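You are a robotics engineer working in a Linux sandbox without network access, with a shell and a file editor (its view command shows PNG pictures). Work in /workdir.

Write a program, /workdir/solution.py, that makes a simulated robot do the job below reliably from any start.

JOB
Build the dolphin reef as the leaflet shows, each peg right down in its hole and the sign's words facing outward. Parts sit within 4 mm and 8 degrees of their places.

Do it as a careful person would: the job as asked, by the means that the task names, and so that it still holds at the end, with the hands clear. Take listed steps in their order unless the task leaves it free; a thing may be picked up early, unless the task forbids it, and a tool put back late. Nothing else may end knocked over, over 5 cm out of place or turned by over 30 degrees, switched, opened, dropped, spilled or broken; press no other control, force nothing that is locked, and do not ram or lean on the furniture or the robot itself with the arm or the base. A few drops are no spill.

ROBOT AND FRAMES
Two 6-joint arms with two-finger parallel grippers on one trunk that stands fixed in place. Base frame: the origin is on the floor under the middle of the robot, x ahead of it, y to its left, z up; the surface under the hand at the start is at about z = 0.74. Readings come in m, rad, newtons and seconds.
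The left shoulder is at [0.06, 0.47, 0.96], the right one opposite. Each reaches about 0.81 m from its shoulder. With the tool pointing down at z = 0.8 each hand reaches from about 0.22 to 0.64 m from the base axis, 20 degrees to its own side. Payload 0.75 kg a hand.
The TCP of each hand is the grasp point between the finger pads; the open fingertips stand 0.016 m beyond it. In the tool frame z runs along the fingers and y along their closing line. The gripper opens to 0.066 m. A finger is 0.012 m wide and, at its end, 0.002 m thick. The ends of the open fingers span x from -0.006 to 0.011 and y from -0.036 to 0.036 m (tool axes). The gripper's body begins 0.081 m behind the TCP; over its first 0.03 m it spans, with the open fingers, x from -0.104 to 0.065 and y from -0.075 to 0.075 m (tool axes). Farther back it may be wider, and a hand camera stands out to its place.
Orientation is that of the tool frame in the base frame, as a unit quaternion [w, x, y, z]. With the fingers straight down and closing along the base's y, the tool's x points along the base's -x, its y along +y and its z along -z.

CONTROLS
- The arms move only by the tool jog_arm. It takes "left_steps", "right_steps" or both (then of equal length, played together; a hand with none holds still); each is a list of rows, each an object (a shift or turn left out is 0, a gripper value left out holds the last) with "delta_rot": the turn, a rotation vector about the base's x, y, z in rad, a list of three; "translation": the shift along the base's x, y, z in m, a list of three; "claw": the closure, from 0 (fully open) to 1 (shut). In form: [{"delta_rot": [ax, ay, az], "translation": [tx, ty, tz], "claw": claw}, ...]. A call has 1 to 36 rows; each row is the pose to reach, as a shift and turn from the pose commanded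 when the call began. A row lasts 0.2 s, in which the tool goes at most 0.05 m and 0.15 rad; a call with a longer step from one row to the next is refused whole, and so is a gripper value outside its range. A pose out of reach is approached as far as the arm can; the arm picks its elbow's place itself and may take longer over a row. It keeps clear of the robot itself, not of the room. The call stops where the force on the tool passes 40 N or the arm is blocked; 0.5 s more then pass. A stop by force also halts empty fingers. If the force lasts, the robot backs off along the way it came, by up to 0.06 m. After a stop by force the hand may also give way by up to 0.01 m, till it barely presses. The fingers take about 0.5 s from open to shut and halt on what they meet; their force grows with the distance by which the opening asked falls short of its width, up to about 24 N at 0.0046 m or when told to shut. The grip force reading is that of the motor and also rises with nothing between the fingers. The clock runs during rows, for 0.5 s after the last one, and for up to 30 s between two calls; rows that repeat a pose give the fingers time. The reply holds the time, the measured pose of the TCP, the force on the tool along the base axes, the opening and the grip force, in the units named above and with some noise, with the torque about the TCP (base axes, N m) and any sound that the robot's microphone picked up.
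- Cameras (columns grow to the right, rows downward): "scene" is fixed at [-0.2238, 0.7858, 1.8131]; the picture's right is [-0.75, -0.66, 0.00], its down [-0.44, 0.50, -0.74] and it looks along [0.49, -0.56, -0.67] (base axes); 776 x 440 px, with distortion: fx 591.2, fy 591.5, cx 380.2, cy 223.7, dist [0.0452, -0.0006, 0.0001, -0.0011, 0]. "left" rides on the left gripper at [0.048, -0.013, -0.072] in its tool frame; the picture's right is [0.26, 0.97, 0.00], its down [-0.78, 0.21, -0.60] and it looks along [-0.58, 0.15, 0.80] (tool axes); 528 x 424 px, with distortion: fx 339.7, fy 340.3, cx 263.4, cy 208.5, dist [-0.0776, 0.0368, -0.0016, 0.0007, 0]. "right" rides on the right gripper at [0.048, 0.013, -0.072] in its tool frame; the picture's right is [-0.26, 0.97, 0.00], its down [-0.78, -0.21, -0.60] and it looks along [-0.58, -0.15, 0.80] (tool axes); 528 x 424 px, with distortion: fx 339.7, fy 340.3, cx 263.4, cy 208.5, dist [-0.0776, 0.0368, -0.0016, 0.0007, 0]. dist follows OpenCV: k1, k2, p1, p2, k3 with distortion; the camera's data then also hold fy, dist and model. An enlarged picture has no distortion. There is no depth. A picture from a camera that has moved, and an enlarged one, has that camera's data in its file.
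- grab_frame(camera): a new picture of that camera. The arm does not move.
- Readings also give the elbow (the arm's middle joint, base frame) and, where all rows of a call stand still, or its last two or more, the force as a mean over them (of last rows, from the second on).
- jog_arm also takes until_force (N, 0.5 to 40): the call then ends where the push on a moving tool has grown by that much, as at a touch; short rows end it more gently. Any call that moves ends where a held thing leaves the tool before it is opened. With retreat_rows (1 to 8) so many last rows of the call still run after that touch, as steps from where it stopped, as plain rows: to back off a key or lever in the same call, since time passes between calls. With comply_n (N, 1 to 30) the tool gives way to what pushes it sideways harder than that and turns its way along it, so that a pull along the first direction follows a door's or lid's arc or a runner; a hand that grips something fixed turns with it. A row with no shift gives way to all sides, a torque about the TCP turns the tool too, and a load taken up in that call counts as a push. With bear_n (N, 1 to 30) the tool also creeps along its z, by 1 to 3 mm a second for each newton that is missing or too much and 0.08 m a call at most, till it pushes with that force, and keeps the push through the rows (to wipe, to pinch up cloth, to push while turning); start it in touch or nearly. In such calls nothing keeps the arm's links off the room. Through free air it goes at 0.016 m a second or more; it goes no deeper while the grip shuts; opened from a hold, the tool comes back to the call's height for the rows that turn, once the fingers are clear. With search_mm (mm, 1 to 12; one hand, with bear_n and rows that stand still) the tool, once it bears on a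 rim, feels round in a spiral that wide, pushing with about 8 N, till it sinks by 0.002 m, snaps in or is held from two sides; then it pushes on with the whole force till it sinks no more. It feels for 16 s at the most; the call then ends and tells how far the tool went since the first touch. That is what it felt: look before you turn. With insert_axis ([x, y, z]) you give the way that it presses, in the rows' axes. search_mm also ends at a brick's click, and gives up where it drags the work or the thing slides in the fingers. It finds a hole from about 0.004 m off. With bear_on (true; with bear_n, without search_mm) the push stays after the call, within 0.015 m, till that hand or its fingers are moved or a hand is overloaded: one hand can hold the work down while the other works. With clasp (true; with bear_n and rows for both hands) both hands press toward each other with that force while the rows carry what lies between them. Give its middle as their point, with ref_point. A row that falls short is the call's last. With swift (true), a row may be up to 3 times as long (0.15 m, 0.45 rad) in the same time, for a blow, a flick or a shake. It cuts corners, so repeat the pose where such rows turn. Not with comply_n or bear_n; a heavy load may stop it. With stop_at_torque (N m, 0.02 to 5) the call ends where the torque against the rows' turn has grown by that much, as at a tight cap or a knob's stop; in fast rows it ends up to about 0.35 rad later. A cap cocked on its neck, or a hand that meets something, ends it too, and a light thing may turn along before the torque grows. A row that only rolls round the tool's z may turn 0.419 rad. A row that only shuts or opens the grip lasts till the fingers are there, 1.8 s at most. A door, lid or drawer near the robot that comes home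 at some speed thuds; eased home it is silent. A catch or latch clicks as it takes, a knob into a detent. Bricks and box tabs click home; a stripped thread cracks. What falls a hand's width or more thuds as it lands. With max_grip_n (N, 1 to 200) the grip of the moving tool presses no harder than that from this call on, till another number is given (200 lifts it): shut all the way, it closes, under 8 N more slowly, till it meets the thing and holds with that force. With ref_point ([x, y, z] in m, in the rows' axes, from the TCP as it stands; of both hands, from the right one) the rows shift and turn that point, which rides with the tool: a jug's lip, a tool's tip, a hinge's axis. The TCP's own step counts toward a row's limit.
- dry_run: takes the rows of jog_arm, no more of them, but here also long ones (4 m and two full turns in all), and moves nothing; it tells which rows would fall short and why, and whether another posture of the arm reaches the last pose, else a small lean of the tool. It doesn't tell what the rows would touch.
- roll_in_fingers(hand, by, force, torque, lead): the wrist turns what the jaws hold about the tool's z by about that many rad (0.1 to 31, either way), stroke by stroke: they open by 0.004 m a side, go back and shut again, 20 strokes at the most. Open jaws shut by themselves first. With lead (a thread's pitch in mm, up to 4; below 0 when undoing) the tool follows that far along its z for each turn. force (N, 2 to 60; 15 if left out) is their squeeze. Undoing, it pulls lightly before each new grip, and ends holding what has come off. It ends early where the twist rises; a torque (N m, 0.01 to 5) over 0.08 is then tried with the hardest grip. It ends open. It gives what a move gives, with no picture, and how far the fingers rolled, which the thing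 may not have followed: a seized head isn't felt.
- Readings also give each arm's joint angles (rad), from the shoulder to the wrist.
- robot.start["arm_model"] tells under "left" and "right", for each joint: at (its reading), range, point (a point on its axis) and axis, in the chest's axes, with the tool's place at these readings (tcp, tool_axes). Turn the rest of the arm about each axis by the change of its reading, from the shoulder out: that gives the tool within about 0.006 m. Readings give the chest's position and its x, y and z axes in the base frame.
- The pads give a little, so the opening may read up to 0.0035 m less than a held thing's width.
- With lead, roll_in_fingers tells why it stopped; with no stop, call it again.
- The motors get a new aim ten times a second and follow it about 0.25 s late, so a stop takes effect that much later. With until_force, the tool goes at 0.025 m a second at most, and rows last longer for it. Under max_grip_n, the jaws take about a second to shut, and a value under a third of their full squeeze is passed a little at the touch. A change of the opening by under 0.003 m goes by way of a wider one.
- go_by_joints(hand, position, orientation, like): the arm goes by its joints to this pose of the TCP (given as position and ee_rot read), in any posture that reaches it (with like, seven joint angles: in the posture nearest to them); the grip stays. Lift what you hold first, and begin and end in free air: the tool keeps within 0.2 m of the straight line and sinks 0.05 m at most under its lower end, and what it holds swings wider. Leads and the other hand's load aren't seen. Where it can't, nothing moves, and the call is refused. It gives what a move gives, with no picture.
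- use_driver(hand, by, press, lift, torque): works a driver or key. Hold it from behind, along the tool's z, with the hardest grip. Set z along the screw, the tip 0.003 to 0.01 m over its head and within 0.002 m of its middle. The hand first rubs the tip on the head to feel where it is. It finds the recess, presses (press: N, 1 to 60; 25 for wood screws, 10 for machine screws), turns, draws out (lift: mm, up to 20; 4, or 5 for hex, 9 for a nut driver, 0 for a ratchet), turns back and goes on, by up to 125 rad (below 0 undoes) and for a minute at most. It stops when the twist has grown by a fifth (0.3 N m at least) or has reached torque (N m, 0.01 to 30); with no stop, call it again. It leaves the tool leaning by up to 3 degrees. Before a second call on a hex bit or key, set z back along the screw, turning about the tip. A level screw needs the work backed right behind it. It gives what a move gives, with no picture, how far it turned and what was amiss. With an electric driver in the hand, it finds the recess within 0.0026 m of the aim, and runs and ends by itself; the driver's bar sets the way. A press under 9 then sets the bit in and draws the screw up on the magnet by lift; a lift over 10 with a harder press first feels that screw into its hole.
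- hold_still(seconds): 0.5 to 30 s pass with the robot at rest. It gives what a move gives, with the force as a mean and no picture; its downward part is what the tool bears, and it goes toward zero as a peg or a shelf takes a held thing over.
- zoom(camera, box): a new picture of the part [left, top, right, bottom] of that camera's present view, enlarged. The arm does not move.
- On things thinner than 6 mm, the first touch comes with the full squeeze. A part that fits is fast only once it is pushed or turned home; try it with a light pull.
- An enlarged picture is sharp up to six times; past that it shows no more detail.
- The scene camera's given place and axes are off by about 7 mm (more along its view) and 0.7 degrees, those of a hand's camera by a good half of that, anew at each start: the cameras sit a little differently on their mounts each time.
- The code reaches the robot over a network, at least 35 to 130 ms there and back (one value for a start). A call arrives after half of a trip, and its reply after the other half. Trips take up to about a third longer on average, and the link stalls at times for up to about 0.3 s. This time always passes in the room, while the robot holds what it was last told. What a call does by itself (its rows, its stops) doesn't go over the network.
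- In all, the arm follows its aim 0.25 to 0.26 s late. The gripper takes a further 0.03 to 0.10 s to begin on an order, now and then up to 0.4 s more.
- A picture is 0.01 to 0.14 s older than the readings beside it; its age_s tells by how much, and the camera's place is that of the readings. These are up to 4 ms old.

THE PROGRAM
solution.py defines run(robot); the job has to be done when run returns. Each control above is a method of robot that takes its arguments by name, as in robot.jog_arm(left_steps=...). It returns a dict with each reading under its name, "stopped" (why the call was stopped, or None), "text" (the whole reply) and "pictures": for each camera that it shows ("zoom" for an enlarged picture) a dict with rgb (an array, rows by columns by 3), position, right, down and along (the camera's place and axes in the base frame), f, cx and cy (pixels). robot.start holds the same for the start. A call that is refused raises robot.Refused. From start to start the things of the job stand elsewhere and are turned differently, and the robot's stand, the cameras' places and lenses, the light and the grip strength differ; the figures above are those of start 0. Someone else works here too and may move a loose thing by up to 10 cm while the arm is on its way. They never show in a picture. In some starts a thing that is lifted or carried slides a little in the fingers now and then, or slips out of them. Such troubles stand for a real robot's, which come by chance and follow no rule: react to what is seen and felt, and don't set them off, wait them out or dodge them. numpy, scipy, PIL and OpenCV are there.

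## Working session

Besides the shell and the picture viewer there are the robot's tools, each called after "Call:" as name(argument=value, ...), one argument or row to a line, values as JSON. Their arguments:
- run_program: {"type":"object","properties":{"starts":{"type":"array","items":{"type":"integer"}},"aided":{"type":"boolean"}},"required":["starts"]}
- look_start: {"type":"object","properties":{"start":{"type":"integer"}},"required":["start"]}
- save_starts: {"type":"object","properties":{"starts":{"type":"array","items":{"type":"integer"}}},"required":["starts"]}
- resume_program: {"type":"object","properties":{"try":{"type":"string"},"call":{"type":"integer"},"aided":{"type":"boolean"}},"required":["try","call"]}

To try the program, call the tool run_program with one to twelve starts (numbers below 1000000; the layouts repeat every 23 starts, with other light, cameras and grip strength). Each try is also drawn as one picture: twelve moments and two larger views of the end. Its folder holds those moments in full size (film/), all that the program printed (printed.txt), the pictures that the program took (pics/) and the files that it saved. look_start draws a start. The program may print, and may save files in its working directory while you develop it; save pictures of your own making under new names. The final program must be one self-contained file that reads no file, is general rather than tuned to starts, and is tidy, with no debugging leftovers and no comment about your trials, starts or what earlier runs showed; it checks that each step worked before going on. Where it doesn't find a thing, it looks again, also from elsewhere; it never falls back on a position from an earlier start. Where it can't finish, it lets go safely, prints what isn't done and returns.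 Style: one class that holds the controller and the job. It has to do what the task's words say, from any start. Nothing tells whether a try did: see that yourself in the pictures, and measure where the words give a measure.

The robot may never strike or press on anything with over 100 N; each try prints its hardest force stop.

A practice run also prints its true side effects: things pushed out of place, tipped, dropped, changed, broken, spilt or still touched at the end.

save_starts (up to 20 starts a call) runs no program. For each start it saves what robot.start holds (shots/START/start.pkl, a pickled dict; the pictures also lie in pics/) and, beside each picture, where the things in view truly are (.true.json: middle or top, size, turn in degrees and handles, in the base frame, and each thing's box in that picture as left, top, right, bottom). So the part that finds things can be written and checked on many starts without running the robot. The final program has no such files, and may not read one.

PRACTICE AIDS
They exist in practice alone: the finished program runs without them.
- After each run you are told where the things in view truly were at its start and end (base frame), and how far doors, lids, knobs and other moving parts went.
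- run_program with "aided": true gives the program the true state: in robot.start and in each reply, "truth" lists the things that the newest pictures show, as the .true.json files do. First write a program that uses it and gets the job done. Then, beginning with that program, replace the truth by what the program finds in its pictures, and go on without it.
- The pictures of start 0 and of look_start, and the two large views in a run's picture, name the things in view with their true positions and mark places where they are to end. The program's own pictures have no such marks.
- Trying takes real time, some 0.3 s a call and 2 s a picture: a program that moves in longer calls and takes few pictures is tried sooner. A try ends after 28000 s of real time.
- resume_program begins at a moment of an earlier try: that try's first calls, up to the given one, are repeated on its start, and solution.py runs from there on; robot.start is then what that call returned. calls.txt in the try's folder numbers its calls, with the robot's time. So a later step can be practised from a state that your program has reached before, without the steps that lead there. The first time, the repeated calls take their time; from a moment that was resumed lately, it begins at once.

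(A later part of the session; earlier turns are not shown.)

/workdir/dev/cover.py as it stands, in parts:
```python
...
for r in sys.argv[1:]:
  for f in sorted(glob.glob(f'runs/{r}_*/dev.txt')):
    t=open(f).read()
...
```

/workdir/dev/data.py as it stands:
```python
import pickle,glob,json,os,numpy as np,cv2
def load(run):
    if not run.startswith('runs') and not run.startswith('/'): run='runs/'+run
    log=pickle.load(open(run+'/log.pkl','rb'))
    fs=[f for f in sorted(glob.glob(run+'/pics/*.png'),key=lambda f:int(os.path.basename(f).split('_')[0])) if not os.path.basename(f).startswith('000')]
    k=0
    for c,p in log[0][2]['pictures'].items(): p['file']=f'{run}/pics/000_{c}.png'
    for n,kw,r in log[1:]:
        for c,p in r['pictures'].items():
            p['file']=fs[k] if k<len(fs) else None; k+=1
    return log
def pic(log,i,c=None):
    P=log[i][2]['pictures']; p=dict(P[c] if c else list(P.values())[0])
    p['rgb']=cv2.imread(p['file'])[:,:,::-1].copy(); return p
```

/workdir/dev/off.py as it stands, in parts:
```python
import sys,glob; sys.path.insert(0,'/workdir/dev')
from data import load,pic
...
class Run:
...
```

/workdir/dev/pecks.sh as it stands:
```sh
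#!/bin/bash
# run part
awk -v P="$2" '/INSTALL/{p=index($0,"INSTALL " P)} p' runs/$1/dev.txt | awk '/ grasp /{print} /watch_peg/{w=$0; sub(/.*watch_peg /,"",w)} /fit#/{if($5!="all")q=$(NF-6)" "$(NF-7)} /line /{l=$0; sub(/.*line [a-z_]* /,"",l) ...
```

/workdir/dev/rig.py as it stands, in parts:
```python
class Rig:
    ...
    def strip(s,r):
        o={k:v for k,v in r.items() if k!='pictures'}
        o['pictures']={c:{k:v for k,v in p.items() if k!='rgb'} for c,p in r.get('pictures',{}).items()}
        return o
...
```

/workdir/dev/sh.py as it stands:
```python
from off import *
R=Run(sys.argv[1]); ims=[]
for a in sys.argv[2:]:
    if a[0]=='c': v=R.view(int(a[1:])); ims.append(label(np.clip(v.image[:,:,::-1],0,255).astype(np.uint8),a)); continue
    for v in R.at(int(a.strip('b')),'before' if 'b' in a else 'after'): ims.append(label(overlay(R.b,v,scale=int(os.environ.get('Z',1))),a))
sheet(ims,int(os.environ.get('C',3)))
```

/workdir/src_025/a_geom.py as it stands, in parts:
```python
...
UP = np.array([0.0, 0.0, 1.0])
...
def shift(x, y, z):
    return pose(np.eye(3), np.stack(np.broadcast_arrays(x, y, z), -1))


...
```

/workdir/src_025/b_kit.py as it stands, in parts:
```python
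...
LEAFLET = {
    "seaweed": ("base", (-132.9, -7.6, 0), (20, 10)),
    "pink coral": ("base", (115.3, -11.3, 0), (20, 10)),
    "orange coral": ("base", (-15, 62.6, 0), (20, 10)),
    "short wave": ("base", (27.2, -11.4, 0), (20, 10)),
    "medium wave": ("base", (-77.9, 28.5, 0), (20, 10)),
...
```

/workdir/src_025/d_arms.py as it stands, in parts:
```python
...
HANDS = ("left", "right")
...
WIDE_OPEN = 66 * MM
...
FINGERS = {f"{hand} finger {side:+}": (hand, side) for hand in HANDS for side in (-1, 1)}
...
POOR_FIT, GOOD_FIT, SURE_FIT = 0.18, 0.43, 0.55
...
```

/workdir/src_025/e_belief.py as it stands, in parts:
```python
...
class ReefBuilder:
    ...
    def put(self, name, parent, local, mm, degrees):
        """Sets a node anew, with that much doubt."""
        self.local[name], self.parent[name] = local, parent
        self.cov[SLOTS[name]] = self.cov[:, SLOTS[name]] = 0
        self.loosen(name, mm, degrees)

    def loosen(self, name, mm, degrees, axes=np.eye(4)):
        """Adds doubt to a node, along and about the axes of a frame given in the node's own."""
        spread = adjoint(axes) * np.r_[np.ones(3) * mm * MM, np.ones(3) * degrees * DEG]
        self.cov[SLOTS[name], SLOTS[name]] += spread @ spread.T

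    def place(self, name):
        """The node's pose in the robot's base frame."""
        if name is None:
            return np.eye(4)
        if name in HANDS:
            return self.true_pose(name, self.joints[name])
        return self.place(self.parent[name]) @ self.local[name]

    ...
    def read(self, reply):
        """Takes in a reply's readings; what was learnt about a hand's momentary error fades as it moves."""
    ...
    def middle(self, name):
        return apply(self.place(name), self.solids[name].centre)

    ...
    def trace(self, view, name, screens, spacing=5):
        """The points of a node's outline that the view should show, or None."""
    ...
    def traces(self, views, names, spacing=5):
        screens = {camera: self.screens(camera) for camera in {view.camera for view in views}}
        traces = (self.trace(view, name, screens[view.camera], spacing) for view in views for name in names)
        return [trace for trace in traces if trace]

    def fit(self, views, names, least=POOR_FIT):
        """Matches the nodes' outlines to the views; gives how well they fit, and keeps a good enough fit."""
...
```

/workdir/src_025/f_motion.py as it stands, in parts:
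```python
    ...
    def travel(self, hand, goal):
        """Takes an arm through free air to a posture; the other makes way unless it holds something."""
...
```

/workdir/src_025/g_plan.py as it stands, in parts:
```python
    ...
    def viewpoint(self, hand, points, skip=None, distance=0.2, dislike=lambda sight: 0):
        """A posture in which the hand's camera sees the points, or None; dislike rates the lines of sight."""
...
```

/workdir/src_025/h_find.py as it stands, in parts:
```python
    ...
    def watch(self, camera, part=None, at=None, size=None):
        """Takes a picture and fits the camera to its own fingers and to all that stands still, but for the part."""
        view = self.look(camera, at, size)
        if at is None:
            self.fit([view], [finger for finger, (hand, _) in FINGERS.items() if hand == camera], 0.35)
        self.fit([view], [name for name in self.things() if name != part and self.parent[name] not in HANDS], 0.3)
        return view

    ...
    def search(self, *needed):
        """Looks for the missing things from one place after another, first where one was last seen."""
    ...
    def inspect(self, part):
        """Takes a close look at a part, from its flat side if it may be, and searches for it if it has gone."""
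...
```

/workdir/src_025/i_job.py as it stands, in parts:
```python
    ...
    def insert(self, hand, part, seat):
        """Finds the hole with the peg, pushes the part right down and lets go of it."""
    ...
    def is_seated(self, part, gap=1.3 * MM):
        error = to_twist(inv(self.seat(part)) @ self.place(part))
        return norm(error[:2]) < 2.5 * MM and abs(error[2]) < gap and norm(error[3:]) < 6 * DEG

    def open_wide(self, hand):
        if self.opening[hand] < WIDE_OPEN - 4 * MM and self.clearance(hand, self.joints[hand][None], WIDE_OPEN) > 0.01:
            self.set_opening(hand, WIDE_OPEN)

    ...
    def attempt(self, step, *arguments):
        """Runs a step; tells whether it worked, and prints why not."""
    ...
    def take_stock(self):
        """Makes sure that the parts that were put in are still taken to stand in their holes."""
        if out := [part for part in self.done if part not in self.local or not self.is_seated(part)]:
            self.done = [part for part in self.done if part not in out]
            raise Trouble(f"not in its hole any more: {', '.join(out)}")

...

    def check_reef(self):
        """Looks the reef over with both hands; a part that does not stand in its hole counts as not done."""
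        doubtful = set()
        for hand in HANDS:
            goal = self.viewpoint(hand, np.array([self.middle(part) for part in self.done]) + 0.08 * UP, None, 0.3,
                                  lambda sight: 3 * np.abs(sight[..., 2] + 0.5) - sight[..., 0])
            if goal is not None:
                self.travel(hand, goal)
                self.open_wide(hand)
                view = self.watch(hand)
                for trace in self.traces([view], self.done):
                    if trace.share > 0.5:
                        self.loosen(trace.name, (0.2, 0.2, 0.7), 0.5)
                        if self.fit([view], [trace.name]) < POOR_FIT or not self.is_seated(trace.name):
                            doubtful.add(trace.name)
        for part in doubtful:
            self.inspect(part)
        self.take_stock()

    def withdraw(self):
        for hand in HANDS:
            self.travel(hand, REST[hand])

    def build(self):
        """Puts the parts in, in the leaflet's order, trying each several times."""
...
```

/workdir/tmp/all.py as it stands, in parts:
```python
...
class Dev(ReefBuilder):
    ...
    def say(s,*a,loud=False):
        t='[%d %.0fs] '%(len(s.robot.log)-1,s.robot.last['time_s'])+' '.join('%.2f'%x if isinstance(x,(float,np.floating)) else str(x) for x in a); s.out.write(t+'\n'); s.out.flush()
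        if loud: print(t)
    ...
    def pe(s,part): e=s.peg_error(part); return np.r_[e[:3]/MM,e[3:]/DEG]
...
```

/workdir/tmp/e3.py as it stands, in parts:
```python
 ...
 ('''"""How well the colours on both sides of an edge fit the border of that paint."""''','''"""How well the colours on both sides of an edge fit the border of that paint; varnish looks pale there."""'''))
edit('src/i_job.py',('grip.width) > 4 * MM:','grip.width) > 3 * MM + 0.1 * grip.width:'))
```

```bash
cd /workdir && cat > tmp/e.py <<'E'
import sys; sys.path.insert(0,'/workdir/dev')
s=open('src/i_job.py').read()
a=s.index('    def check_reef(self):'); b=s.index('    def withdraw(self):')
new='''    def look_over(self, hand, parts):
        """Looks at parts of the reef from the front; gives those that are not seen to stand in their holes."""
        tops, sound = np.array([self.middle(part) + self.solids[part].radius * UP for part in parts]), []
        goal = self.viewpoint(hand, tops, None, 0.3, lambda sight: 3 * np.abs(sight[..., 2] + 0.5) - sight[..., 0])
        if goal is not None:
            self.travel(hand, goal)
            self.open_wide(hand)
            view = self.watch(hand)
            for part in (trace.name for trace in self.traces([view], parts) if trace.share > 0.5):
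                self.loosen(part, (0.2, 0.2, 0.7), 0.5)
                if self.fit([view], [part]) > POOR_FIT and self.is_seated(part):
                    sound.append(part)
        return [part for part in parts if part not in sound]

    def check_reef(self):
        """Looks at every part once more; one that does not stand in its hole counts as not done."""
        unsure = self.done
        for hand in HANDS:
            if unsure:
                unsure = self.look_over(hand, unsure)
        for part in unsure:
            self.inspect(part)
        self.take_stock()

'''
open('src/i_job.py','w').write(s[:a]+new+s[b:])
E
./py tmp/e.py; cat dev/off.py; cat dev/replan.py | head -30
```

```text
import sys,glob; sys.path.insert(0,'/workdir/dev')
from data import load,pic
for f in sorted(glob.glob('/workdir/src/*.py')): pass
SRC=''.join(open(f).read() for f in sorted(glob.glob('/workdir/src/*.py')))+open('/workdir/dev/harness.py').read()
open('/workdir/tmp/all.py','w').write(SRC); exec(compile(SRC,'/workdir/tmp/all.py','exec'))
_df=distance_field
def distance_field(solid):
    import hashlib; f='/workdir/tmp/df_%s.pkl'%hashlib.md5(solid.verts.tobytes()).hexdigest()[:10]
    if not os.path.exists(f): pickle.dump(_df(solid),open(f,'wb'))
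    return pickle.load(open(f,'rb'))
class Run:
    def __init__(s,name):
        s.dir=glob.glob('/workdir/runs/'+name)[-1]; s.L=load(s.dir); st=dict(s.L[0][2]); st['pictures']={c:pic(s.L,0,c) for c in st['pictures']}
        s.b=ReefBuilder(SimpleNamespace(start=st))
        if os.path.exists(s.dir+'/snaps.pkl'): s.snaps=pickle.load(open(s.dir+'/snaps.pkl','rb'))
    def view(s,i):
        c=s.L[i][1]['camera']; return make_view(c if c=='scene' else c+' camera',pic(s.L,i),s.b.whites[c])
    def at(s,k,when='after'):
        s.b.__dict__.update(copy.deepcopy(s.snaps[k]['before'])); s.b.__dict__.update(copy.deepcopy(s.snaps[k][when])); return [s.view(i) for i in s.snaps[k]['calls']]
def sheet(ims,cols=3,out='/workdir/tmp/m.png',scale=1):
    h=max(i.shape[0] for i in ims); w=max(i.shape[1] for i in ims); cols=min(cols,len(ims)); S=np.zeros((-(-len(ims)//cols)*h,cols*w,3),np.uint8)
    for k,i in enumerate(ims): S[k//cols*h:][:i.shape[0],k%cols*w:k%cols*w+i.shape[1]]=i
    cv2.imwrite(out,cv2.resize(S,None,fx=scale,fy=scale,interpolation=cv2.INTER_AREA))
def label(im,t): cv2.putText(im,t,(4,16),0,0.55,(0,0,255),2); return im
def plot(curves,W=1200,H=260,title='',dots=True):
    im=np.full((H,W,3),255,np.uint8); X=np.concatenate([np.asarray(c[0],float) for c in curves]); Y=np.concatenate([np.asarray(c[1],float) for c in curves])
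    x0,x1,y0,y1=np.nanmin(X),np.nanmax(X),np.nanmin(Y),np.nanmax(Y); f=lambda x,y:(int(40+(x-x0)/(x1-x0+1e-9)*(W-50)),int(H-18-(y-y0)/(y1-y0+1e-9)*(H-28)))
    def ticks(a,b,n): s=10**np.floor(np.log10((b-a+1e-9)/n)); s*=next(m for m in (1,2,5,10) if (b-a)/(s*m)<=n); return np.arange(np.ceil(a/s),b/s+1e-9)*s
    for y in ticks(y0,y1,8): cv2.line(im,f(x0,y),f(x1,y),(220,220,220)); cv2.putText(im,'%g'%y,(0,f(0,y)[1]+4),0,0.38,(0,0,0))
    for x in ticks(x0,x1,W//60): cv2.line(im,f(x,y0),f(x,y1),(220,220,220)); cv2.putText(im,'%g'%x,(f(x,0)[0]-8,H-3),0,0.38,(0,0,0))
    for (x,y,*o),c in zip(curves,[(255,0,0),(0,150,0),(0,0,255),(0,0,0),(200,0,200),(0,170,220)]*9):
        P=[f(a,b) for a,b in zip(x,y) if np.isfinite(a+b)]
        if not o: cv2.polylines(im,[np.array(P)],False,c)
        for p in P: cv2.circle(im,p,1+bool(o),c,-1)
    cv2.putText(im,title,(50,14),0,0.5,(0,0,0)); return im
from off import *
parts=sys.argv[1].split(',')
for d in sorted(sum((glob.glob('/workdir/runs/'+a) for a in sys.argv[2:]),[])):
    R=Run(os.path.basename(d)); b=R.b; S=R.snaps; out=[]
    for part in parts:
        k=next(k for k,s in enumerate(S) if s['before']['parent'].get(part) in HANDS)
        R.at(k-1); b.bench=b.place('base'); c,h,g=b.plan_pick(part)
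        if h is None: out.append('NONE'); continue
        t='%.1f %s w%.1f r%.1f'%(c,h[0],g.width*1000,abs(g.pose[2,1]))
        b.grip[h]=g; b.put(part,h,inv(g.hold),0,0); _,g=b.plan_next(h,part)
        if g is not None: t+=' > w%.1f r%.1f'%(g.width*1000,abs(g.pose[2,1]))
        out.append(t.ljust(32))
    print(d[-3:],*out,sep=' | ',flush=True)
```

```bash
cd /workdir && cat > dev/cover2.py <<'E'
from off import *
import re
for d in sorted(sum((glob.glob('/workdir/runs/'+a) for a in sys.argv[1:]),[])):
    t=open(d+'/dev.txt').read(); t=t[:t.rindex('CHECK')]; k=int(re.findall(r'fit#(\d+)',t)[-1])
    R=Run(os.path.basename(d)); b=R.b
    b.__dict__.update(copy.deepcopy(R.snaps[k]['before'])); b.bench=b.place('base'); b.done=list(LEAFLET)
    def follow(hand,path,relax=True): b.joints[hand]=np.array(path[-1])
    b.follow=follow
    def ow(hand):
        b.opening[hand]=WIDE_OPEN
        for f,(h,side) in FINGERS.items(): b.put(f,h,shift(0,side*b.opening[h]/2,0),0,0)
    b.open_wide=ow
    b.watch=lambda hand:SimpleNamespace(camera=hand+' camera',f=340,centre=np.array([264,212.]),size=np.array([528,424]))
    b.fit=lambda *a:1; o=[]
    lo=b.look_over
    def look_over(h,p): r=lo(h,p); o.append((h,r,np.round(b.joints[h],1))); return r
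    b.look_over=look_over; b.inspect=lambda p:None
    b.check_reef(); print(d[-3:],*['%s %s %s'%(h[0],q,[x[:6] for x in r]) for h,r,q in o],flush=True)
E
./py dev/cover2.py '024_*' '025_*'
```

```text
184 l [ 1.   0.4  1.3 -0.4  0.9  1.2] ['pink c', 'short ', 'sign', 'turtle'] r [ 1.4  0.6  1.6 -1.2  1.4 -0.5] []
189 l [ 1.1  0.4  1.3 -0.5  0.8  1.2] ['pink c', 'short ', 'sign', 'turtle'] r [ 1.3  0.3  1.8 -1.2  1.1  0. ] ['pink c']
197 l [ 1.1  0.4  1.3 -0.6  1.   1.5] ['pink c', 'short ', 'sign'] r [ 1.4  0.6  1.7 -1.3  1.3 -0.7] []
199 l [ 1.1  0.4  1.3 -0.5  0.9  1.1] ['pink c', 'short ', 'sign', 'turtle'] r [ 1.3  0.3  1.9 -1.2  1.1 -0.1] ['pink c']
200 l [ 1.   0.4  1.3 -0.4  0.8  1.2] ['pink c', 'short ', 'sign', 'turtle'] r [ 1.3  0.3  1.8 -1.   1.1  0.2] ['pink c']
201 l [ 1.1  0.4  1.3 -0.5  0.9  1.1] ['pink c', 'short ', 'sign', 'turtle'] r [ 1.3  0.2  1.9 -1.   1.1  0.2] ['pink c']
202 l [ 1.   0.4  1.3 -0.5  0.9  1.1] ['pink c', 'short ', 'sign', 'turtle'] r [ 1.   0.   1.9 -0.6  0.7  1. ] []Traceback (most recent call last):
  File "/workdir/dev/cover2.py", line 18, in <module>
    b.check_reef(); print(d[-3:],*['%s %s %s'%(h[0],q,[x[:6] for x in r]) for h,r,q in o],flush=True)
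    ~~~~~~~~~~~~^^
  File "/workdir/tmp/all.py", line 2049, in check_reef
    self.take_stock()
    ~~~~~~~~~~~~~~~^^
  File "/workdir/tmp/all.py", line 2014, in take_stock
    raise Trouble(f"not in its hole any more: {', '.join(out)}")
off.Trouble: not in its hole any more: large dolphin
```

```bash
cd /workdir && sed -i "s/b.bench=b.place('base'); b.done/b.__dict__.update(copy.deepcopy(R.snaps[k]['after'])); b.bench=b.place('base'); b.done/" dev/cover2.py && ./py dev/cover2.py '024_*20[3-6]' '025_*' '023_*'
```

```text
185 l [ 1.   0.3  1.4 -0.5  1.   0.8] ['short ', 'sign', 'turtle'] r [ 1.4  0.5  1.6 -1.2  1.3 -0.4] []
186 l [ 1.1  0.4  1.3 -0.5  0.9  1.2] ['pink c', 'short ', 'sign', 'turtle'] r [ 1.3  0.3  1.8 -1.2  1.2 -0. ] ['pink c']
188 l [ 1.3  0.6  1.3 -1.   0.9  1.3] ['pink c', 'short ', 'tall w', 'sign', 'turtle'] r [ 0.9 -0.1  2.1 -0.5  0.6  0.9] ['sign']
190 l [ 1.   0.3  1.4 -0.4  0.9  0.9] ['short ', 'sign', 'turtle'] r [ 1.4  0.5  1.6 -1.2  1.2 -0.3] []
191 l [ 1.   0.3  1.4 -0.5  1.   0.8] ['short ', 'sign', 'turtle'] r [ 1.2  0.2  1.8 -1.1  0.9 -0. ] []
192 l [ 0.9  0.4  1.3 -0.3  0.8 -0.5] ['seawee', 'medium', 'turtle'] r [ 1.3  0.7  1.3 -1.4  1.1 -1.5] []
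193 l [ 1.1  0.4  1.4 -0.4  0.8  1.2] ['pink c', 'short ', 'sign', 'turtle'] r [ 1.   0.1  1.9 -0.7  0.7  1.1] []
194 l [ 1.1  0.4  1.3 -0.4  0.9  1.2] ['pink c', 'short ', 'sign', 'turtle'] r [ 1.3  0.3  1.9 -1.1  1.1 -0. ] ['pink c']
195 l [ 1.1  0.4  1.3 -0.5  0.9  1.2] ['pink c', 'short ', 'sign', 'turtle'] r [ 1.3  0.3  1.9 -1.1  1.2 -0. ] ['pink c']
196 l [ 1.1  0.4  1.4 -0.4  0.8  1.2] ['pink c', 'short ', 'sign', 'turtle'] r [ 1.   0.   2.  -0.6  0.7  1.1] []
203 l [ 1.   0.3  1.5 -0.5  0.9  0.9] ['short ', 'sign', 'turtle'] r [ 1.4  0.5  1.6 -1.2  1.2 -0.4] []
204 l [ 1.1  0.4  1.3 -0.6  0.8  1.1] ['pink c', 'short ', 'sign', 'turtle'] r [ 1.3  0.3  1.9 -1.1  1.1 -0.1] ['pink c']
205 l [ 1.1  0.4  1.4 -0.5  0.8  1.3] ['pink c', 'short ', 'sign', 'turtle'] r [ 1.3  0.3  1.9 -1.1  1.1 -0. ] ['pink c']
206 l [ 1.3  0.4  1.6 -1.1  1.1  0.5] ['seawee', 'pink c', 'medium', 'tall w', 'turtle'] r [ 0.7  0.2  1.6  0.1  0.7 -0.2] ['pink c']
208 l [ 1.1  0.4  1.3 -0.6  1.1  1.5] ['pink c', 'short ', 'sign'] r [ 1.4  0.6  1.6 -1.3  1.4 -0.9] []
210 l [ 1.   0.3  1.4 -0.4  0.9  0.8] ['short ', 'sign', 'turtle'] r [ 1.4  0.5  1.6 -1.2  1.3 -0.3] []
213 l [ 1.1  0.5  1.1 -0.5  1.2  1.2] ['pink c', 'short ', 'sign', 'turtle'] r [ 1.4  0.7  1.3 -1.2  1.4 -0.6] []
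215 l [ 1.2  0.6  1.2 -1.   1.   1.7] ['pink c', 'short ', 'sign'] r [ 0.7 -0.   2.  -0.3  0.6  0.1] []
219 l [ 1.   0.4  1.4 -0.4  0.8  1.2] ['pink c', 'short ', 'sign', 'turtle'] r [ 1.   0.1  1.9 -0.6  0.7  1.1] []
220 l [ 1.1  0.4  1.2 -0.6  1.   1.5] ['pink c', 'short ', 'sign'] r [ 1.4  0.6  1.6 -1.3  1.3 -0.7] []
227 l [ 1.1  0.4  1.3 -0.6  0.9  1.1] ['pink c', 'short ', 'sign', 'turtle'] r [ 1.3  0.3  1.9 -1.1  1.1 -0.1] ['pink c']
229 l [ 0.8  0.1  1.6 -0.1  0.6 -0.4] ['seawee', 'medium', 'turtle'] r [ 1.   0.4  1.5 -0.2  0.7  0.8] []
```

```bash
cd /workdir && cat > dev/insp.py <<'E'
def main(b):
    b.build(); b.say('FORCED')
    for p in ('turtle','sign','pink coral','seaweed','short wave','small dolphin'):
        b.attempt(b.inspect,p); b.say('RESULT',p,p in b.local and b.is_seated(p),b.pe(p) if p in b.local else None)
    b.attempt(b.withdraw)
E
./mk insp
```

```text
2189 solution.py
```

Call:
run_program(
  starts=[242,243,244,245,246,247],
)

```text
start 242: the program ran to its end; ended at 1043 s after 552 calls; force stops 0; side effects: none; picture: runs/027_start242/film.png
truly, at the start (base frame, m): orange coral middle [0.443, 0.279, 0.779], turned -86.0 degrees; pink coral middle [0.45, 0.179, 0.774], turned -86.0 degrees; green seaweed middle [0.507, 0.412, 0.781], turned 76.0 degrees; tall wave middle [0.409, 0.411, 0.809], turned -37.0 degrees; medium wave middle [0.702, 0.33, 0.792], turned 101.0 degrees; short wave middle [0.677, 0.156, 0.775], turned -72.0 degrees; pegged turtle middle [0.478, -0.504, 0.759], turned 112.0 degrees; title sign middle [0.525, -0.371, 0.766], turned -83.0 degrees; large leaping dolphin middle [0.705, -0.399, 0.804], turned -83.0 degrees; medium leaping dolphin middle [0.615, -0.359, 0.802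], turned -83.0 degrees; small leaping dolphin middle [0.629, -0.488, 0.798], turned -83.0 degrees; reef base middle [0.548, -0.058, 0.761], turned -90.0 degrees; drying board middle [0.532, 0.236, 0.75], turned -86.0 degrees
truly, at the end (base frame, m): orange coral middle [0.611, -0.043, 0.801], turned 90.0 degrees; pink coral middle [0.537, -0.173, 0.796], turned 90.0 degrees; green seaweed middle [0.541, 0.075, 0.81], turned -90.0 degrees; tall wave middle [0.604, -0.123, 0.838], turned -90.0 degrees; medium wave middle [0.577, 0.02, 0.822], turned -90.0 degrees; short wave middle [0.537, -0.085, 0.804], turned -90.0 degrees; pegged turtle middle [0.499, 0.006, 0.788], turned -90.0 degrees; title sign middle [0.479, -0.095, 0.788], turned -90.0 degrees; large leaping dolphin middle [0.604, -0.113, 0.923], turned -91.0 degrees; medium leaping dolphin middle [0.577, 0.028, 0.888], turned -91.0 degrees; small leaping dolphin middle [0.537, -0.078, 0.85], turned -90.0 degrees; hinge pin middle [0.578, 0.538, 0.761], turned -90.0 degrees; hinge pin middle [0.578, 0.582, 0.761], turned -90.0 degrees; hinge pin middle [0.578, 0.626, 0.761], turned -90.0 degrees; small back fin middle [0.632, 0.52, 0.772], turned -90.0 degrees; peg block middle [0.604, 0.56, 0.753], turned -90.0 degrees
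The dolphin reef is built.
sea 1 l p2 93s | pincor 8 lr p1 89s | oracor 12 lr p1 90s | showav 11 lr p1 85s | medwav 11 lr p2 116s | talwav 8 lr p1 102s | sig 0 r p1 56s | tur 3 r p1 82s | smadol 3 r p2 62s | meddol 3 r p1 54s | lardol 4 r p1 58s
real 1289 s, cpu 181 s

start 243: the program ran to its end; ended at 950 s after 491 calls; force stops 0; side effects: none; picture: runs/027_start243/film.png
truly, at the start (base frame, m): orange coral middle [0.437, 0.333, 0.779], turned -87.0 degrees; pink coral middle [0.442, 0.232, 0.774], turned -87.0 degrees; green seaweed middle [0.686, 0.24, 0.781], turned 157.0 degrees; tall wave middle [0.578, 0.459, 0.809], turned -48.0 degrees; medium wave middle [0.45, 0.446, 0.792], turned 148.0 degrees; short wave middle [0.391, 0.125, 0.775], turned -104.0 degrees; pegged turtle middle [0.278, -0.021, 0.759], turned 70.0 degrees; title sign middle [0.415, -0.346, 0.766], turned -62.0 degrees; large leaping dolphin middle [0.592, -0.305, 0.804], turned -62.0 degrees; medium leaping dolphin middle [0.494, -0.302, 0.802], turned -62.0 degrees; reef base middle [0.548, -0.008, 0.761], turned -90.0 degrees; drying board middle [0.524, 0.287, 0.75], turned -87.0 degrees; drying board middle [0.518, -0.357, 0.764], turned -62.0 degrees
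truly, at the end (base frame, m): orange coral middle [0.611, 0.007, 0.801], turned 90.0 degrees; pink coral middle [0.537, -0.123, 0.796], turned 90.0 degrees; green seaweed middle [0.541, 0.125, 0.81], turned 90.0 degrees; tall wave middle [0.604, -0.073, 0.838], turned -90.0 degrees; medium wave middle [0.577, 0.069, 0.822], turned -90.0 degrees; short wave middle [0.537, -0.035, 0.804], turned -90.0 degrees; pegged turtle middle [0.499, 0.055, 0.788], turned -90.0 degrees; title sign middle [0.479, -0.045, 0.788], turned -90.0 degrees; large leaping dolphin middle [0.604, -0.063, 0.923], turned -90.0 degrees; medium leaping dolphin middle [0.577, 0.078, 0.888], turned -90.0 degrees; small leaping dolphin middle [0.537, -0.029, 0.85], turned -91.0 degrees; hammer snout middle [0.459, 0.534, 0.747], turned -84.0 degrees; drying board middle [0.52, -0.355, 0.764], turned -61.0 degrees; side fin middle [0.459, 0.617, 0.748], turned -90.0 degrees; hinge pin middle [0.578, 0.544, 0.761], turned -90.0 degrees; hinge pin middle [0.578, 0.588, 0.761], turned -90.0 degrees
The dolphin reef is built.
sea 1 l p2 76s | pincor 8 lr p1 100s | oracor 10 l p1 62s | showav 1 r p1 74s | medwav 4 l p1 75s | talwav 9 lr p2 127s | sig 0 r p1 65s | tur 3 l p1 77s | smadol 2 r p1 72s | meddol 6 r p1 52s | lardol 3 r p1 48s
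real 1118 s, cpu 156 s

start 244: the program ran to its end; ended at 1070 s after 570 calls; force stops 0; side effects: none; picture: runs/027_start244/film.png
truly, at the start (base frame, m): orange coral middle [0.454, 0.3, 0.779], turned -90.0 degrees; pink coral middle [0.454, 0.2, 0.774], turned -90.0 degrees; green seaweed middle [0.531, 0.427, 0.781], turned 5.0 degrees; tall wave middle [0.449, 0.403, 0.809], turned -11.0 degrees; medium wave middle [0.714, 0.299, 0.792], turned 153.0 degrees; short wave middle [0.395, 0.184, 0.775], turned 65.0 degrees; pegged turtle middle [0.311, -0.542, 0.755], turned -114.0 degrees; title sign middle [0.316, -0.356, 0.766], turned -71.0 degrees; large leaping dolphin middle [0.497, -0.346, 0.804], turned -71.0 degrees; medium leaping dolphin middle [0.401, -0.325, 0.802], turned -71.0 degrees; small leaping dolphin middle [0.442, -0.448, 0.798], turned -71.0 degrees; drying board middle [0.415, -0.384, 0.764], turned -71.0 degrees; reef base middle [0.548, -0.058, 0.761], turned -90.0 degrees; drying board middle [0.539, 0.25, 0.75], turned -90.0 degrees
truly, at the end (base frame, m): orange coral middle [0.611, -0.043, 0.801], turned 90.0 degrees; pink coral middle [0.537, -0.172, 0.796], turned 90.0 degrees; green seaweed middle [0.541, 0.075, 0.81], turned 90.0 degrees; tall wave middle [0.604, -0.123, 0.838], turned -90.0 degrees; medium wave middle [0.577, 0.02, 0.822], turned -90.0 degrees; short wave middle [0.537, -0.085, 0.804], turned -90.0 degrees; pegged turtle middle [0.499, 0.006, 0.788], turned -91.0 degrees; title sign middle [0.479, -0.095, 0.788], turned -90.0 degrees; large leaping dolphin middle [0.605, -0.113, 0.923], turned -90.0 degrees; medium leaping dolphin middle [0.578, 0.028, 0.888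], turned -91.0 degrees; small leaping dolphin middle [0.537, -0.078, 0.85], turned -91.0 degrees; drying board middle [0.417, -0.384, 0.764], turned -71.0 degrees; hammer snout middle [0.459, 0.485, 0.747], turned -84.0 degrees; hinge pin middle [0.578, 0.494, 0.761], turned -90.0 degrees; hinge pin middle [0.578, 0.538, 0.761], turned -90.0 degrees; small back fin middle [0.632, 0.52, 0.772], turned -90.0 degrees
The dolphin reef is built.
sea 2 l p1 57s | pincor 8 lr p1 98s | oracor 12 lr p1 69s | showav 8 lr p1 89s | medwav 13 lr p1 106s | talwav 8 lr p3 118s | sig 1 r p1 59s | tur 15 rlr p1 158s | smadol 1 r p1 56s | meddol 4 r p1 59s | lardol 0 r p1 47s
real 1317 s, cpu 208 s

start 245: the program ran to its end; ended at 1013 s after 571 calls; force stops 0; side effects: none; picture: runs/027_start245/film.png
truly, at the start (base frame, m): orange coral middle [0.448, 0.304, 0.779], turned -88.0 degrees; pink coral middle [0.451, 0.204, 0.774], turned -88.0 degrees; green seaweed middle [0.563, 0.134, 0.781], turned -163.0 degrees; tall wave middle [0.316, 0.215, 0.762], turned 173.0 degrees; medium wave middle [0.607, 0.422, 0.792], turned -171.0 degrees; pegged turtle middle [0.388, -0.046, 0.759], turned -81.0 degrees; title sign middle [0.41, -0.3, 0.766], turned -117.0 degrees; large leaping dolphin middle [0.544, -0.423, 0.804], turned -117.0 degrees; medium leaping dolphin middle [0.491, -0.34, 0.802], turned -117.0 degrees; small leaping dolphin middle [0.431, -0.455, 0.798], turned -117.0 degrees; reef base middle [0.548, -0.058, 0.761], turned -90.0 degrees; drying board middle [0.534, 0.257, 0.75], turned -88.0 degrees; drying board middle [0.459, -0.391, 0.764], turned -117.0 degrees
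truly, at the end (base frame, m): orange coral middle [0.611, -0.043, 0.801], turned -89.0 degrees; pink coral middle [0.537, -0.173, 0.796], turned -90.0 degrees; green seaweed middle [0.541, 0.075, 0.81], turned 90.0 degrees; tall wave middle [0.604, -0.123, 0.838], turned -90.0 degrees; medium wave middle [0.577, 0.02, 0.822], turned -90.0 degrees; short wave middle [0.537, -0.085, 0.804], turned -90.0 degrees; pegged turtle middle [0.499, 0.005, 0.788], turned -89.0 degrees; title sign middle [0.479, -0.095, 0.788], turned -90.0 degrees; large leaping dolphin middle [0.604, -0.112, 0.923], turned -91.0 degrees; medium leaping dolphin middle [0.577, 0.028, 0.888], turned -89.0 degrees; small leaping dolphin middle [0.537, -0.078, 0.85], turned -91.0 degrees; drying board middle [0.462, -0.39, 0.764], turned -118.0 degrees; hammer snout middle [0.459, 0.484, 0.747], turned -84.0 degrees; side fin middle [0.459, 0.567, 0.748], turned -90.0 degrees; hinge pin middle [0.578, 0.494, 0.761], turned -90.0 degrees; hinge pin middle [0.578, 0.538, 0.761], turned -90.0 degrees
The dolphin reef is built.
sea 2 l p1 57s | pincor 8 lr p3 108s | oracor 11 lr p1 80s | showav 1 r p3 100s | medwav 4 l p1 78s | talwav 8 lr p1 121s | sig 1 r p1 55s | tur 1 r p2 79s | smadol 1 r p1 54s | meddol 5 rl p1 79s | lardol 1 r p1 58s
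real 1280 s, cpu 194 s

start 246: the program ran to its end; ended at 1075 s after 623 calls; force stops 0; side effects: none; picture: runs/027_start246/film.png
truly, at the start (base frame, m): orange coral middle [0.441, 0.279, 0.779], turned -89.0 degrees; pink coral middle [0.443, 0.179, 0.774], turned -89.0 degrees; green seaweed middle [0.329, 0.078, 0.781], turned 31.0 degrees; medium wave middle [0.676, 0.308, 0.792], turned 84.0 degrees; short wave middle [0.523, 0.407, 0.775], turned -118.0 degrees; pegged turtle middle [0.27, -0.361, 0.759], turned 22.0 degrees; title sign middle [0.5, -0.344, 0.766], turned -85.0 degrees; large leaping dolphin middle [0.678, -0.375, 0.804], turned -85.0 degrees; medium leaping dolphin middle [0.589, -0.333, 0.802], turned -85.0 degrees; small leaping dolphin middle [0.601, -0.463, 0.798], turned -85.0 degrees; reef base middle [0.548, -0.058, 0.761], turned -90.0 degrees; drying board middle [0.527, 0.231, 0.75], turned -89.0 degrees; drying board middle [0.59, -0.394, 0.764], turned -85.0 degrees
truly, at the end (base frame, m): orange coral middle [0.611, -0.043, 0.801], turned -89.0 degrees; pink coral middle [0.537, -0.173, 0.796], turned -90.0 degrees; green seaweed middle [0.541, 0.075, 0.81], turned 90.0 degrees; tall wave middle [0.604, -0.123, 0.838], turned -90.0 degrees; medium wave middle [0.577, 0.02, 0.822], turned -90.0 degrees; short wave middle [0.537, -0.085, 0.804], turned -90.0 degrees; pegged turtle middle [0.499, 0.006, 0.788], turned -90.0 degrees; title sign middle [0.479, -0.095, 0.788], turned -90.0 degrees; large leaping dolphin middle [0.604, -0.113, 0.923], turned -90.0 degrees; medium leaping dolphin middle [0.577, 0.028, 0.888], turned -90.0 degrees; small leaping dolphin middle [0.537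, -0.078, 0.85], turned -90.0 degrees; hammer snout middle [0.459, 0.485, 0.747], turned -84.0 degrees; side fin middle [0.459, 0.567, 0.748], turned -90.0 degrees; hinge pin middle [0.578, 0.494, 0.761], turned -90.0 degrees; hinge pin middle [0.578, 0.538, 0.761], turned -90.0 degrees; hinge pin middle [0.578, 0.582, 0.761], turned -90.0 degrees
The dolphin reef is built.
sea 1 l p1 58s | pincor 8 lr p2 93s | oracor 12 lr p1 75s | showav 9 lr p1 132s | medwav 13 lr p1 90s | talwav 2 r p1 71s | sig 0 r p1 56s | tur 2 r p1 69s | smadol 2 r p1 61s | meddol 4 rl p8 201s | lardol 4 r p1 53s
real 1363 s, cpu 174 s

start 247: the program ran to its end; ended at 949 s after 511 calls; force stops 0; side effects: none; picture: runs/027_start247/film.png
truly, at the start (base frame, m): orange coral middle [0.442, 0.277, 0.779], turned -90.0 degrees; pink coral middle [0.441, 0.176, 0.774], turned -90.0 degrees; green seaweed middle [0.728, 0.384, 0.781], turned -9.0 degrees; tall wave middle [0.332, 0.135, 0.809], turned -21.0 degrees; medium wave middle [0.32, 0.308, 0.749], turned 84.0 degrees; short wave middle [0.699, 0.307, 0.775], turned -43.0 degrees; pegged turtle middle [0.378, -0.192, 0.759], turned 33.0 degrees; title sign middle [0.475, -0.396, 0.766], turned -72.0 degrees; large leaping dolphin middle [0.656, -0.386, 0.804], turned -72.0 degrees; medium leaping dolphin middle [0.56, -0.365, 0.802], turned -72.0 degrees; small leaping dolphin middle [0.6, -0.489, 0.798], turned -72.0 degrees; drying board middle [0.526, 0.226, 0.75], turned -90.0 degrees; reef base middle [0.548, -0.058, 0.761], turned -90.0 degrees
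truly, at the end (base frame, m): orange coral middle [0.611, -0.043, 0.801], turned -89.0 degrees; pink coral middle [0.537, -0.173, 0.796], turned -90.0 degrees; green seaweed middle [0.541, 0.075, 0.81], turned -90.0 degrees; tall wave middle [0.604, -0.123, 0.838], turned -90.0 degrees; medium wave middle [0.577, 0.02, 0.822], turned -90.0 degrees; short wave middle [0.537, -0.085, 0.804], turned -90.0 degrees; pegged turtle middle [0.499, 0.006, 0.788], turned -88.0 degrees; title sign middle [0.479, -0.095, 0.788], turned -90.0 degrees; large leaping dolphin middle [0.604, -0.113, 0.923], turned -90.0 degrees; medium leaping dolphin middle [0.578, 0.028, 0.888], turned -90.0 degrees; small leaping dolphin middle [0.537, -0.079, 0.85], turned -90.0 degrees; hammer snout middle [0.459, 0.484, 0.747], turned -84.0 degrees; side fin middle [0.459, 0.567, 0.748], turned -90.0 degrees; hinge pin middle [0.578, 0.494, 0.761], turned -90.0 degrees; hinge pin middle [0.578, 0.538, 0.761], turned -90.0 degrees; hinge pin middle [0.578, 0.582, 0.761], turned -90.0 degrees
The dolphin reef is built.
sea 1 l p1 54s | pincor 8 lr p2 97s | oracor 11 lr p1 78s | showav 8 lr p1 115s | medwav 10 l p1 82s | talwav 3 r p1 73s | sig 0 r p1 67s | tur 3 r p1 84s | smadol 3 r p1 60s | meddol 3 r p1 55s | lardol 4 r p1 44s
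real 1147 s, cpu 154 s
```

```bash
cd /workdir && ./mk; for s in 242 243 244 245 246 247; do echo "== $s"; awk '/CHECK/,/FORCED/' runs/027_start$s/dev.txt | grep -E "turtle 0|sign 0|inspect|forget" | sed -E 's/^\[[^]]*\] +//; s/\[.*//' | tr '\n' ';'; echo; awk '/FORCED/,0' runs/027_start$s/dev.txt | grep -E "agree|forget|RESULT" | sed -E 's/^\[[^]]*\] +//; s/\[.*//; s/RESULT [a-z ]*//' | tr '\n' ' '; echo; done; bash dev/pecks.sh 027_start246 "medium dolphin"
```

```text
2076 solution.py
== 242
fit#507 r sign 0.79 ;fit#508 r turtle 0.20 ;
agree turtle 0.30 True  agree sign 0.73 agree sign 0.73 True  agree pink coral 0.57 True  agree seaweed 0.79 True  agree short wave 0.61 True  agree small dolphin 0.40 True  
== 243
fit#439 l turtle 0.23 ;fit#447 r sign 0.77 ;
agree turtle 0.25 True  agree sign 0.66 agree sign 0.66 True  agree pink coral 0.57 True  agree seaweed 0.60 True  agree short wave 0.65 True  agree small dolphin 0.45 True  
== 244
fit#536 r sign 0.63 ;fit#537 r turtle 0.22 ;
agree turtle 0.28 True  agree sign 0.58 agree sign 0.58 True  agree pink coral 0.48 True  agree seaweed 0.65 True  agree short wave 0.55 True  agree small dolphin 0.38 True  
== 245
fit#518 r sign 0.75 ;fit#519 r turtle 0.21 ;
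agree turtle 0.20 True  agree sign 0.73 agree sign 0.73 True  agree pink coral 0.56 True  agree seaweed 0.56 True  agree short wave 0.64 True  agree small dolphin 0.44 True  
== 246
fit#544 r sign 0.76 ;fit#545 r turtle 0.27 ;
agree turtle 0.22 True  agree sign 0.73 agree sign 0.73 True  agree pink coral 0.57 True  agree seaweed 0.59 True  agree short wave 0.66 True  agree small dolphin 0.43 True  
== 247
fit#448 r sign 0.58 ;fit#449 r turtle 0.20 ;
agree turtle 0.29 True  agree sign 0.57 agree sign 0.57 True  agree pink coral 0.49 True  agree seaweed 0.72 True  agree short wave 0.55 True  agree small dolphin 0.42 True  
[423 746s] grasp right medium dolphin at [15.9 0.6 21.6] z [-0.8 0.1 -0.6] y [ 0. -1. -0.3] open 42.00
[440 783s] grasp left medium dolphin at [-9. 0.9 13.2] z [ 0.8 0.2 -0.6] y [-0.1 1. 0.2] open 41.00
hold [-0.4 -0.2 0. 1.3 -0.3 0. ] n 3 touch [ 0.1 -1.2 -2.7 -0. 0.2 0.5] end [ 0.6 0.2 -6.6 0.3 -0.1 -0. ] [-2.8, 1.9, 3.7]
hold [ 0.2 -0.4 -0.8 1.5 1. -0.4] n 6 touch [ 0.1 1.1 -0.7 -0.4 -0.2 0.3] end [ -0.1 -0.2 -10.2 -0.1 0.1 0.2] [2.5, -0.3, 4.8]
hold [ 0.1 -0.4 -0.9 1.8 0.9 -0.7] n 7 touch [-0.4 -1.1 -0.6 -0.4 0.5 -0.3] end [ 0.4 -0.1 -11.8 -0.1 0. 0.1] [7.3, -3.0, 4.6]
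hold [ 0.7 -0.9 -2.1 1.9 1.2 -0.6] n 3 touch [1.4 0.6 1.4 0.3 0.1 0. ] end [ 0.6 -0.7 -8.7 0.1 0.1 0. ] [5.4, -2.4, 5.9]
hold [ 0.4 -0.6 -1.5 2.4 1.7 -1. ] n 2 touch [-0.7 -0.4 -0.2 -0. -0.1 -0.1] end [ 1.1 3.1 0.4 0.7 -0.7 0.2] [5.9, -0.4, 9.7]
hold [ 0.4 -0.3 -0.4 2.7 -3.5 -1.1] n 1 touch [ 0.9 -1.7 -0.1 -0.2 0.6 -0.2] end [ 1.3 2.5 0.4 0.3 -0.6 0.1] [-4.0, 2.3, 8.9]
hold [-0.1 -0.2 0.4 2.5 -4.2 -1. ] n 2 touch [ 0. -0.2 -1.1 -0.3 1. 0.2] end [ 0.3 0.2 -7.8 0.3 0.2 0.2] [5.6, -2.9, 5.2]
hold [ 0.1 -0.2 0.3 2.5 -5.3 -1. ] n 6 touch [ 0.6 -1.4 -0.2 -0.5 0.4 -0.2] end [ -0. 0. -10.3 -0.2 0.2 -0.3] [-0.3, 0.1, 4.3]
final [ 0.1 -1.7 -11.7 1.6 -0.1 0.8] hold [ 0.1 -0.2 0.4 2.6 -6.2 -1. ]
```

```bash
cd /workdir && awk '/\[440 783s\]  grasp/,/SEATED/' runs/027_start246/dev.txt | grep -v -E "line jog|line hold|travel" | sed -E 's/ +/ /g; s/ [0-9]+s\]/]/' | cut -c1-130 | head -75
```

```text
[440] grasp left medium dolphin at [-9. 0.9 13.2] z [ 0.8 0.2 -0.6] y [-0.1 1. 0.2] open 41.00
[443] fit#407 l all 0.45 [-1. 1.9 -0.8 0. 0.1 0.2]
[443] fit#408 l medium dolphin 0.62 [ 0.1 0.6 -0.8 0.1 0. 0. ]
[443] agree medium dolphin 0.62
[446] fit#411 l medium dolphin 0.61 [-0.8 -0. 0.5 0.1 0.1 -0. ]
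[446] agree medium dolphin 0.65
[447] closed 21.50 of 21.00 [-0.3 -0. -0. -0. 0.2 -0. ]
[450] fit#414 l medium dolphin 0.62 [ 0.4 0.3 -0. 0.1 -0.3 0.2]
[450] hold [-0.2 -0.2 -0.4 0.2 0.4 0.1] 21.50
[456] fit#416 r all 0.71 [ 1.1 -0.4 0.2 0. -0. -0.1]
[457] fit#418 l all 0.45 [-0.4 -0.4 -1.3 -0. 0.2 0.1]
[457] fit#419 l medium dolphin 0.51 [ 0.1 0.2 -0. 0.4 0.2 0.6]
[457] fit#420 l medium dolphin 0.53 [ 0.2 0.2 -0.1 0.6 0.1 0.6]
[457] hold [-0.1 -0.2 -0.4 0.9 0.1 0.1] 21.50
[458] move_peg 7.00 [-0. -1. 7.1 0. 0.1 0. ] [0.4, 0.5, 0.3]
[459] fit#421 r all 0.79 [-0.1 0.2 -0.3 0. 0. -0. ]
[460] fit#423 l all 0.47 [-0.1 0.5 -0.4 -0. 0. 0.1]
[460] agree medium wave 0.78
[460] agree medium wave 0.42
[460] agree medium wave 0.78
[460] agree medium wave 0.42
[460] fit#424 r medium dolphin 0.58 [-1. 0.2 -0. 0.4 0.4 0.5]
[460] watch_peg [-0.9 -1.1 7.4 0.5 0.4 0.4] hold [-0.4 -0.2 0. 1.3 -0.3 0. ]
[460] line_up [-0.9 -1.1 7.4 0.5 0.4 0.4]
[464] move_peg -10.00 [ 0.6 0.2 -6.6 0.3 -0.1 -0. ] [-2.8, 1.9, 3.7]
[465] fit#425 r all 0.75 [ 0.1 -0.1 0.1 -0. -0. 0. ]
[466] fit#427 l all 0.46 [-1.7 -5.5 0.6 -0.4 0. -1. ]
[466] agree medium wave 0.76
[466] agree medium wave 0.44
[466] agree medium wave 0.76
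[466] agree medium wave 0.44
[466] fit#428 r medium dolphin 0.54 [-0.4 0.7 0.9 0.1 -0.9 -0.6]
[466] fit#429 r medium dolphin 0.54 [-0.4 0.7 0.9 0.1 -0.9 -0.7]
[466] watch_peg [ 1.3 -1.9 -6. 1.4 -1.4 -0.3] hold [-0.2 -0.3 -0.3 1.4 1. -0.2]
[467] move_peg -18.00 [ 0.5 -0.1 -12.2 0.3 -0.6 0.2] [-22.8, 12.2, 3.8]
[468] fit#430 r all 0.75 [-0. 0.3 0.2 0. -0. 0. ]
[469] fit#432 l all 0.45 [-0. -4.1 -0.3 -0.3 0.1 -0.7]
[469] agree medium wave 0.78
[469] agree medium wave 0.39
[469] agree medium wave 0.78
[469] agree medium wave 0.39
[469] fit#433 r medium dolphin 0.55 [ 0.3 0.7 0.1 -0.2 0.1 -0.4]
[469] watch_peg [ 1.3 -2.4 -11.9 1.4 -0. 0.5] hold [-0.1 -0.2 -0.6 1.3 1.1 -0.3]
[470] move_peg 7.00 [ 0.2 -0.5 7.6 -0.3 0. 0.1] [-10.8, 4.8, -3.5]
[471] fit#434 r all 0.74 [-0.3 0.1 -0.3 0. 0.1 0. ]
[472] fit#436 l all 0.41 [-0.2 -0.3 -1.2 -0. 0.2 0. ]
[472] agree medium wave 0.76
[472] agree medium wave 0.31
[472] agree medium wave 0.76
[472] agree medium wave 0.31
[472] fit#437 r medium dolphin 0.54 [ 0.2 0.7 0.3 0.1 0.1 -0.1]
[472] fit#438 r medium dolphin 0.54 [ 0.2 0.8 0.3 0.2 0.1 -0.1]
[472] watch_peg [ 0.3 2.6 7.3 -1.4 0. 0.6] hold [ 0.2 -0.4 -0.8 1.5 1. -0.4]
[473] move_peg 7.00 [ 1.6 -0.5 4.2 -0. 0.1 -0.3] [10.8, -6.8, -0.8]
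[473] line_up [ 1.6 -0.5 4.2 -0. 0.1 -0.3]
[480] move_peg -10.00 [ -0.1 -0.2 -10.2 -0.1 0.1 0.2] [2.5, -0.3, 4.8]
[481] move_peg -18.00 [ 1.1 0.6 -12.2 0.2 -0.2 0.1] [2.7, -1.4, 7.4]
[482] fit#439 r all 0.75 [ 0.3 0.2 0.6 -0. -0.1 0. ]
[483] fit#441 l all 0.45 [-0.1 -2.8 0.2 -0. -0.1 -0.5]
[483] agree medium wave 0.81
[483] agree medium wave 0.37
[483] agree medium wave 0.81
[483] agree medium wave 0.37
[483] fit#442 r medium dolphin 0.56 [ 0. 0.5 -0.1 0.1 -0. -0.5]
[483] watch_peg [ 1. -2.2 -11.8 1.9 -0.4 -0. ] hold [ 0. -0.3 -0.8 1.5 1.2 -0.6]
[484] move_peg 7.00 [-1.1 -0.9 6.6 -0.3 0.1 -0.1] [-8.6, 4.6, -1.9]
[485] fit#443 r all 0.76 [-0. -0.1 -0.1 -0. -0. 0. ]
[486] fit#445 l all 0.43 [-0.3 -0.6 -1.5 -0.1 0.3 -0. ]
[486] agree medium wave 0.76
[486] agree medium wave 0.37
[486] agree medium wave 0.76
[486] agree medium wave 0.37
[486] fit#446 r medium dolphin 0.56 [-0. 0.6 0.2 0.2 0.4 0.1]
[486] watch_peg [-1.2 2.6 6.5 -1.6 0.4 0.1] hold [ 0.1 -0.4 -0.9 1.8 0.9 -0.7]
[487] move_peg 7.00 [ 0.8 0.2 3.2 -0.2 0.3 0.1] [14.8, -7.2, -1.8]
```

```bash
cd /workdir && for f in runs/02[3457]_*/dev.txt; do grep -B1 SEATED $f | grep "turtle" | awk '{print $6}'; done | sort | tr '\n' ' '
```

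```text
0.28 0.30 0.31 0.32 0.32 0.32 0.32 0.32 0.34 0.34 0.34 0.34 0.34 0.34 0.34 0.35 0.35 0.35 0.35 0.36 0.36 0.37 0.37 0.38 0.38 0.38 0.39 0.39 0.40 0.41 0.44 0.44 0.46 0.47 0.54 
```

```bash
cd /workdir && Z=1 C=2 ./py dev/sh.py 027_start246 433 442 && python3 -c "
import cv2; print(cv2.imread('/workdir/tmp/m.png').shape)" 2>/dev/null; cat > dev/seatstat.py <<'E'
import glob,re,sys,numpy as np
rows=[]
for f in sorted(sum((glob.glob(f'runs/{r}_*/dev.txt') for r in sys.argv[1:]),[])):
    part=None; armed=False
    for l in open(f):
        if 'INSTALL' in l: part=l.split('INSTALL')[1].strip()
        if 'move_peg' in l: armed='move_peg -18' in l
        if armed and 'watch_peg' in l and 'FAILED' not in l:
            e=np.array(re.search(r'watch_peg \[([^\]]*)\]',l).group(1).split(),float); rows.append((np.hypot(*e[:2]),f[5:17],part,e)); armed=False
print(len(rows))
for r in sorted(rows,key=lambda r:-r[0])[:14]: print('%.1f'%r[0],*r[1:])
print('shallow')
for r in sorted(rows,key=lambda r:-r[3][2])[:10]: print('%.1f'%r[0],*r[1:])
E
./py dev/seatstat.py 023 024 025 027
```

```text
(850, 1056, 3)
391
3.0 027_start246 medium dolphin [  3.   -0.5 -12.7   0.3   0.2   0.9]
2.7 027_start246 medium dolphin [  1.3  -2.4 -11.9   1.4  -0.    0.5]
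2.5 027_start246 medium dolphin [  1.4  -2.1 -11.9   1.7  -0.3   0.3]
2.4 027_start246 medium dolphin [  1.   -2.2 -11.8   1.9  -0.4  -0. ]
2.3 023_start190 medium wave [ -0.1   2.3 -12.4   1.2   0.1   1.9]
2.3 027_start246 medium dolphin [ -0.   -2.3 -11.1   3.4  -0.2   0.9]
2.1 023_start185 large dolphin [ -1.5   1.4 -12.8  -0.1   1.5  -1. ]
1.8 023_start191 large dolphin [ -0.2   1.8 -12.4   0.8   1.2  -1.6]
1.8 023_start193 medium wave [ -0.5   1.7 -12.7   0.5   0.1  -0. ]
1.7 027_start246 medium dolphin [  0.1  -1.7 -11.7   1.6  -0.1   0.8]
1.7 024_start197 tall wave [ -0.7   1.5 -12.6  -0.3  -0.   -0.6]
1.6 025_start210 orange coral [  0.4  -1.6 -13.3  -0.5  -0.    0.4]
1.6 025_start227 medium wave [ -0.8   1.4 -12.4   0.1   0.5   0.5]
1.4 025_start227 short wave [ -0.6   1.3 -12.8   0.2  -0.2  -0.2]
shallow
0.5 027_start245 turtle [ 0.2  0.5 -9.2  0.1 -5.2 -0. ]
1.2 024_start202 tall wave [ -0.    1.2 -11.1  -0.4   0.2  -0.8]
2.3 027_start246 medium dolphin [ -0.   -2.3 -11.1   3.4  -0.2   0.9]
0.6 024_start203 turtle [ -0.1   0.6 -11.5   0.5  -3.9   0. ]
0.9 023_start193 tall wave [  0.6   0.7 -11.7   0.   -0.2  -0. ]
1.7 027_start246 medium dolphin [  0.1  -1.7 -11.7   1.6  -0.1   0.8]
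0.3 023_start194 tall wave [ -0.3  -0.1 -11.8  -0.7  -0.1   0.2]
2.4 027_start246 medium dolphin [  1.   -2.2 -11.8   1.9  -0.4  -0. ]
0.5 023_start185 tall wave [ -0.4   0.3 -11.9  -1.8  -0.   -0.1]
0.8 024_start205 tall wave [  0.3   0.7 -11.9  -0.2  -0.1  -0.1]
```

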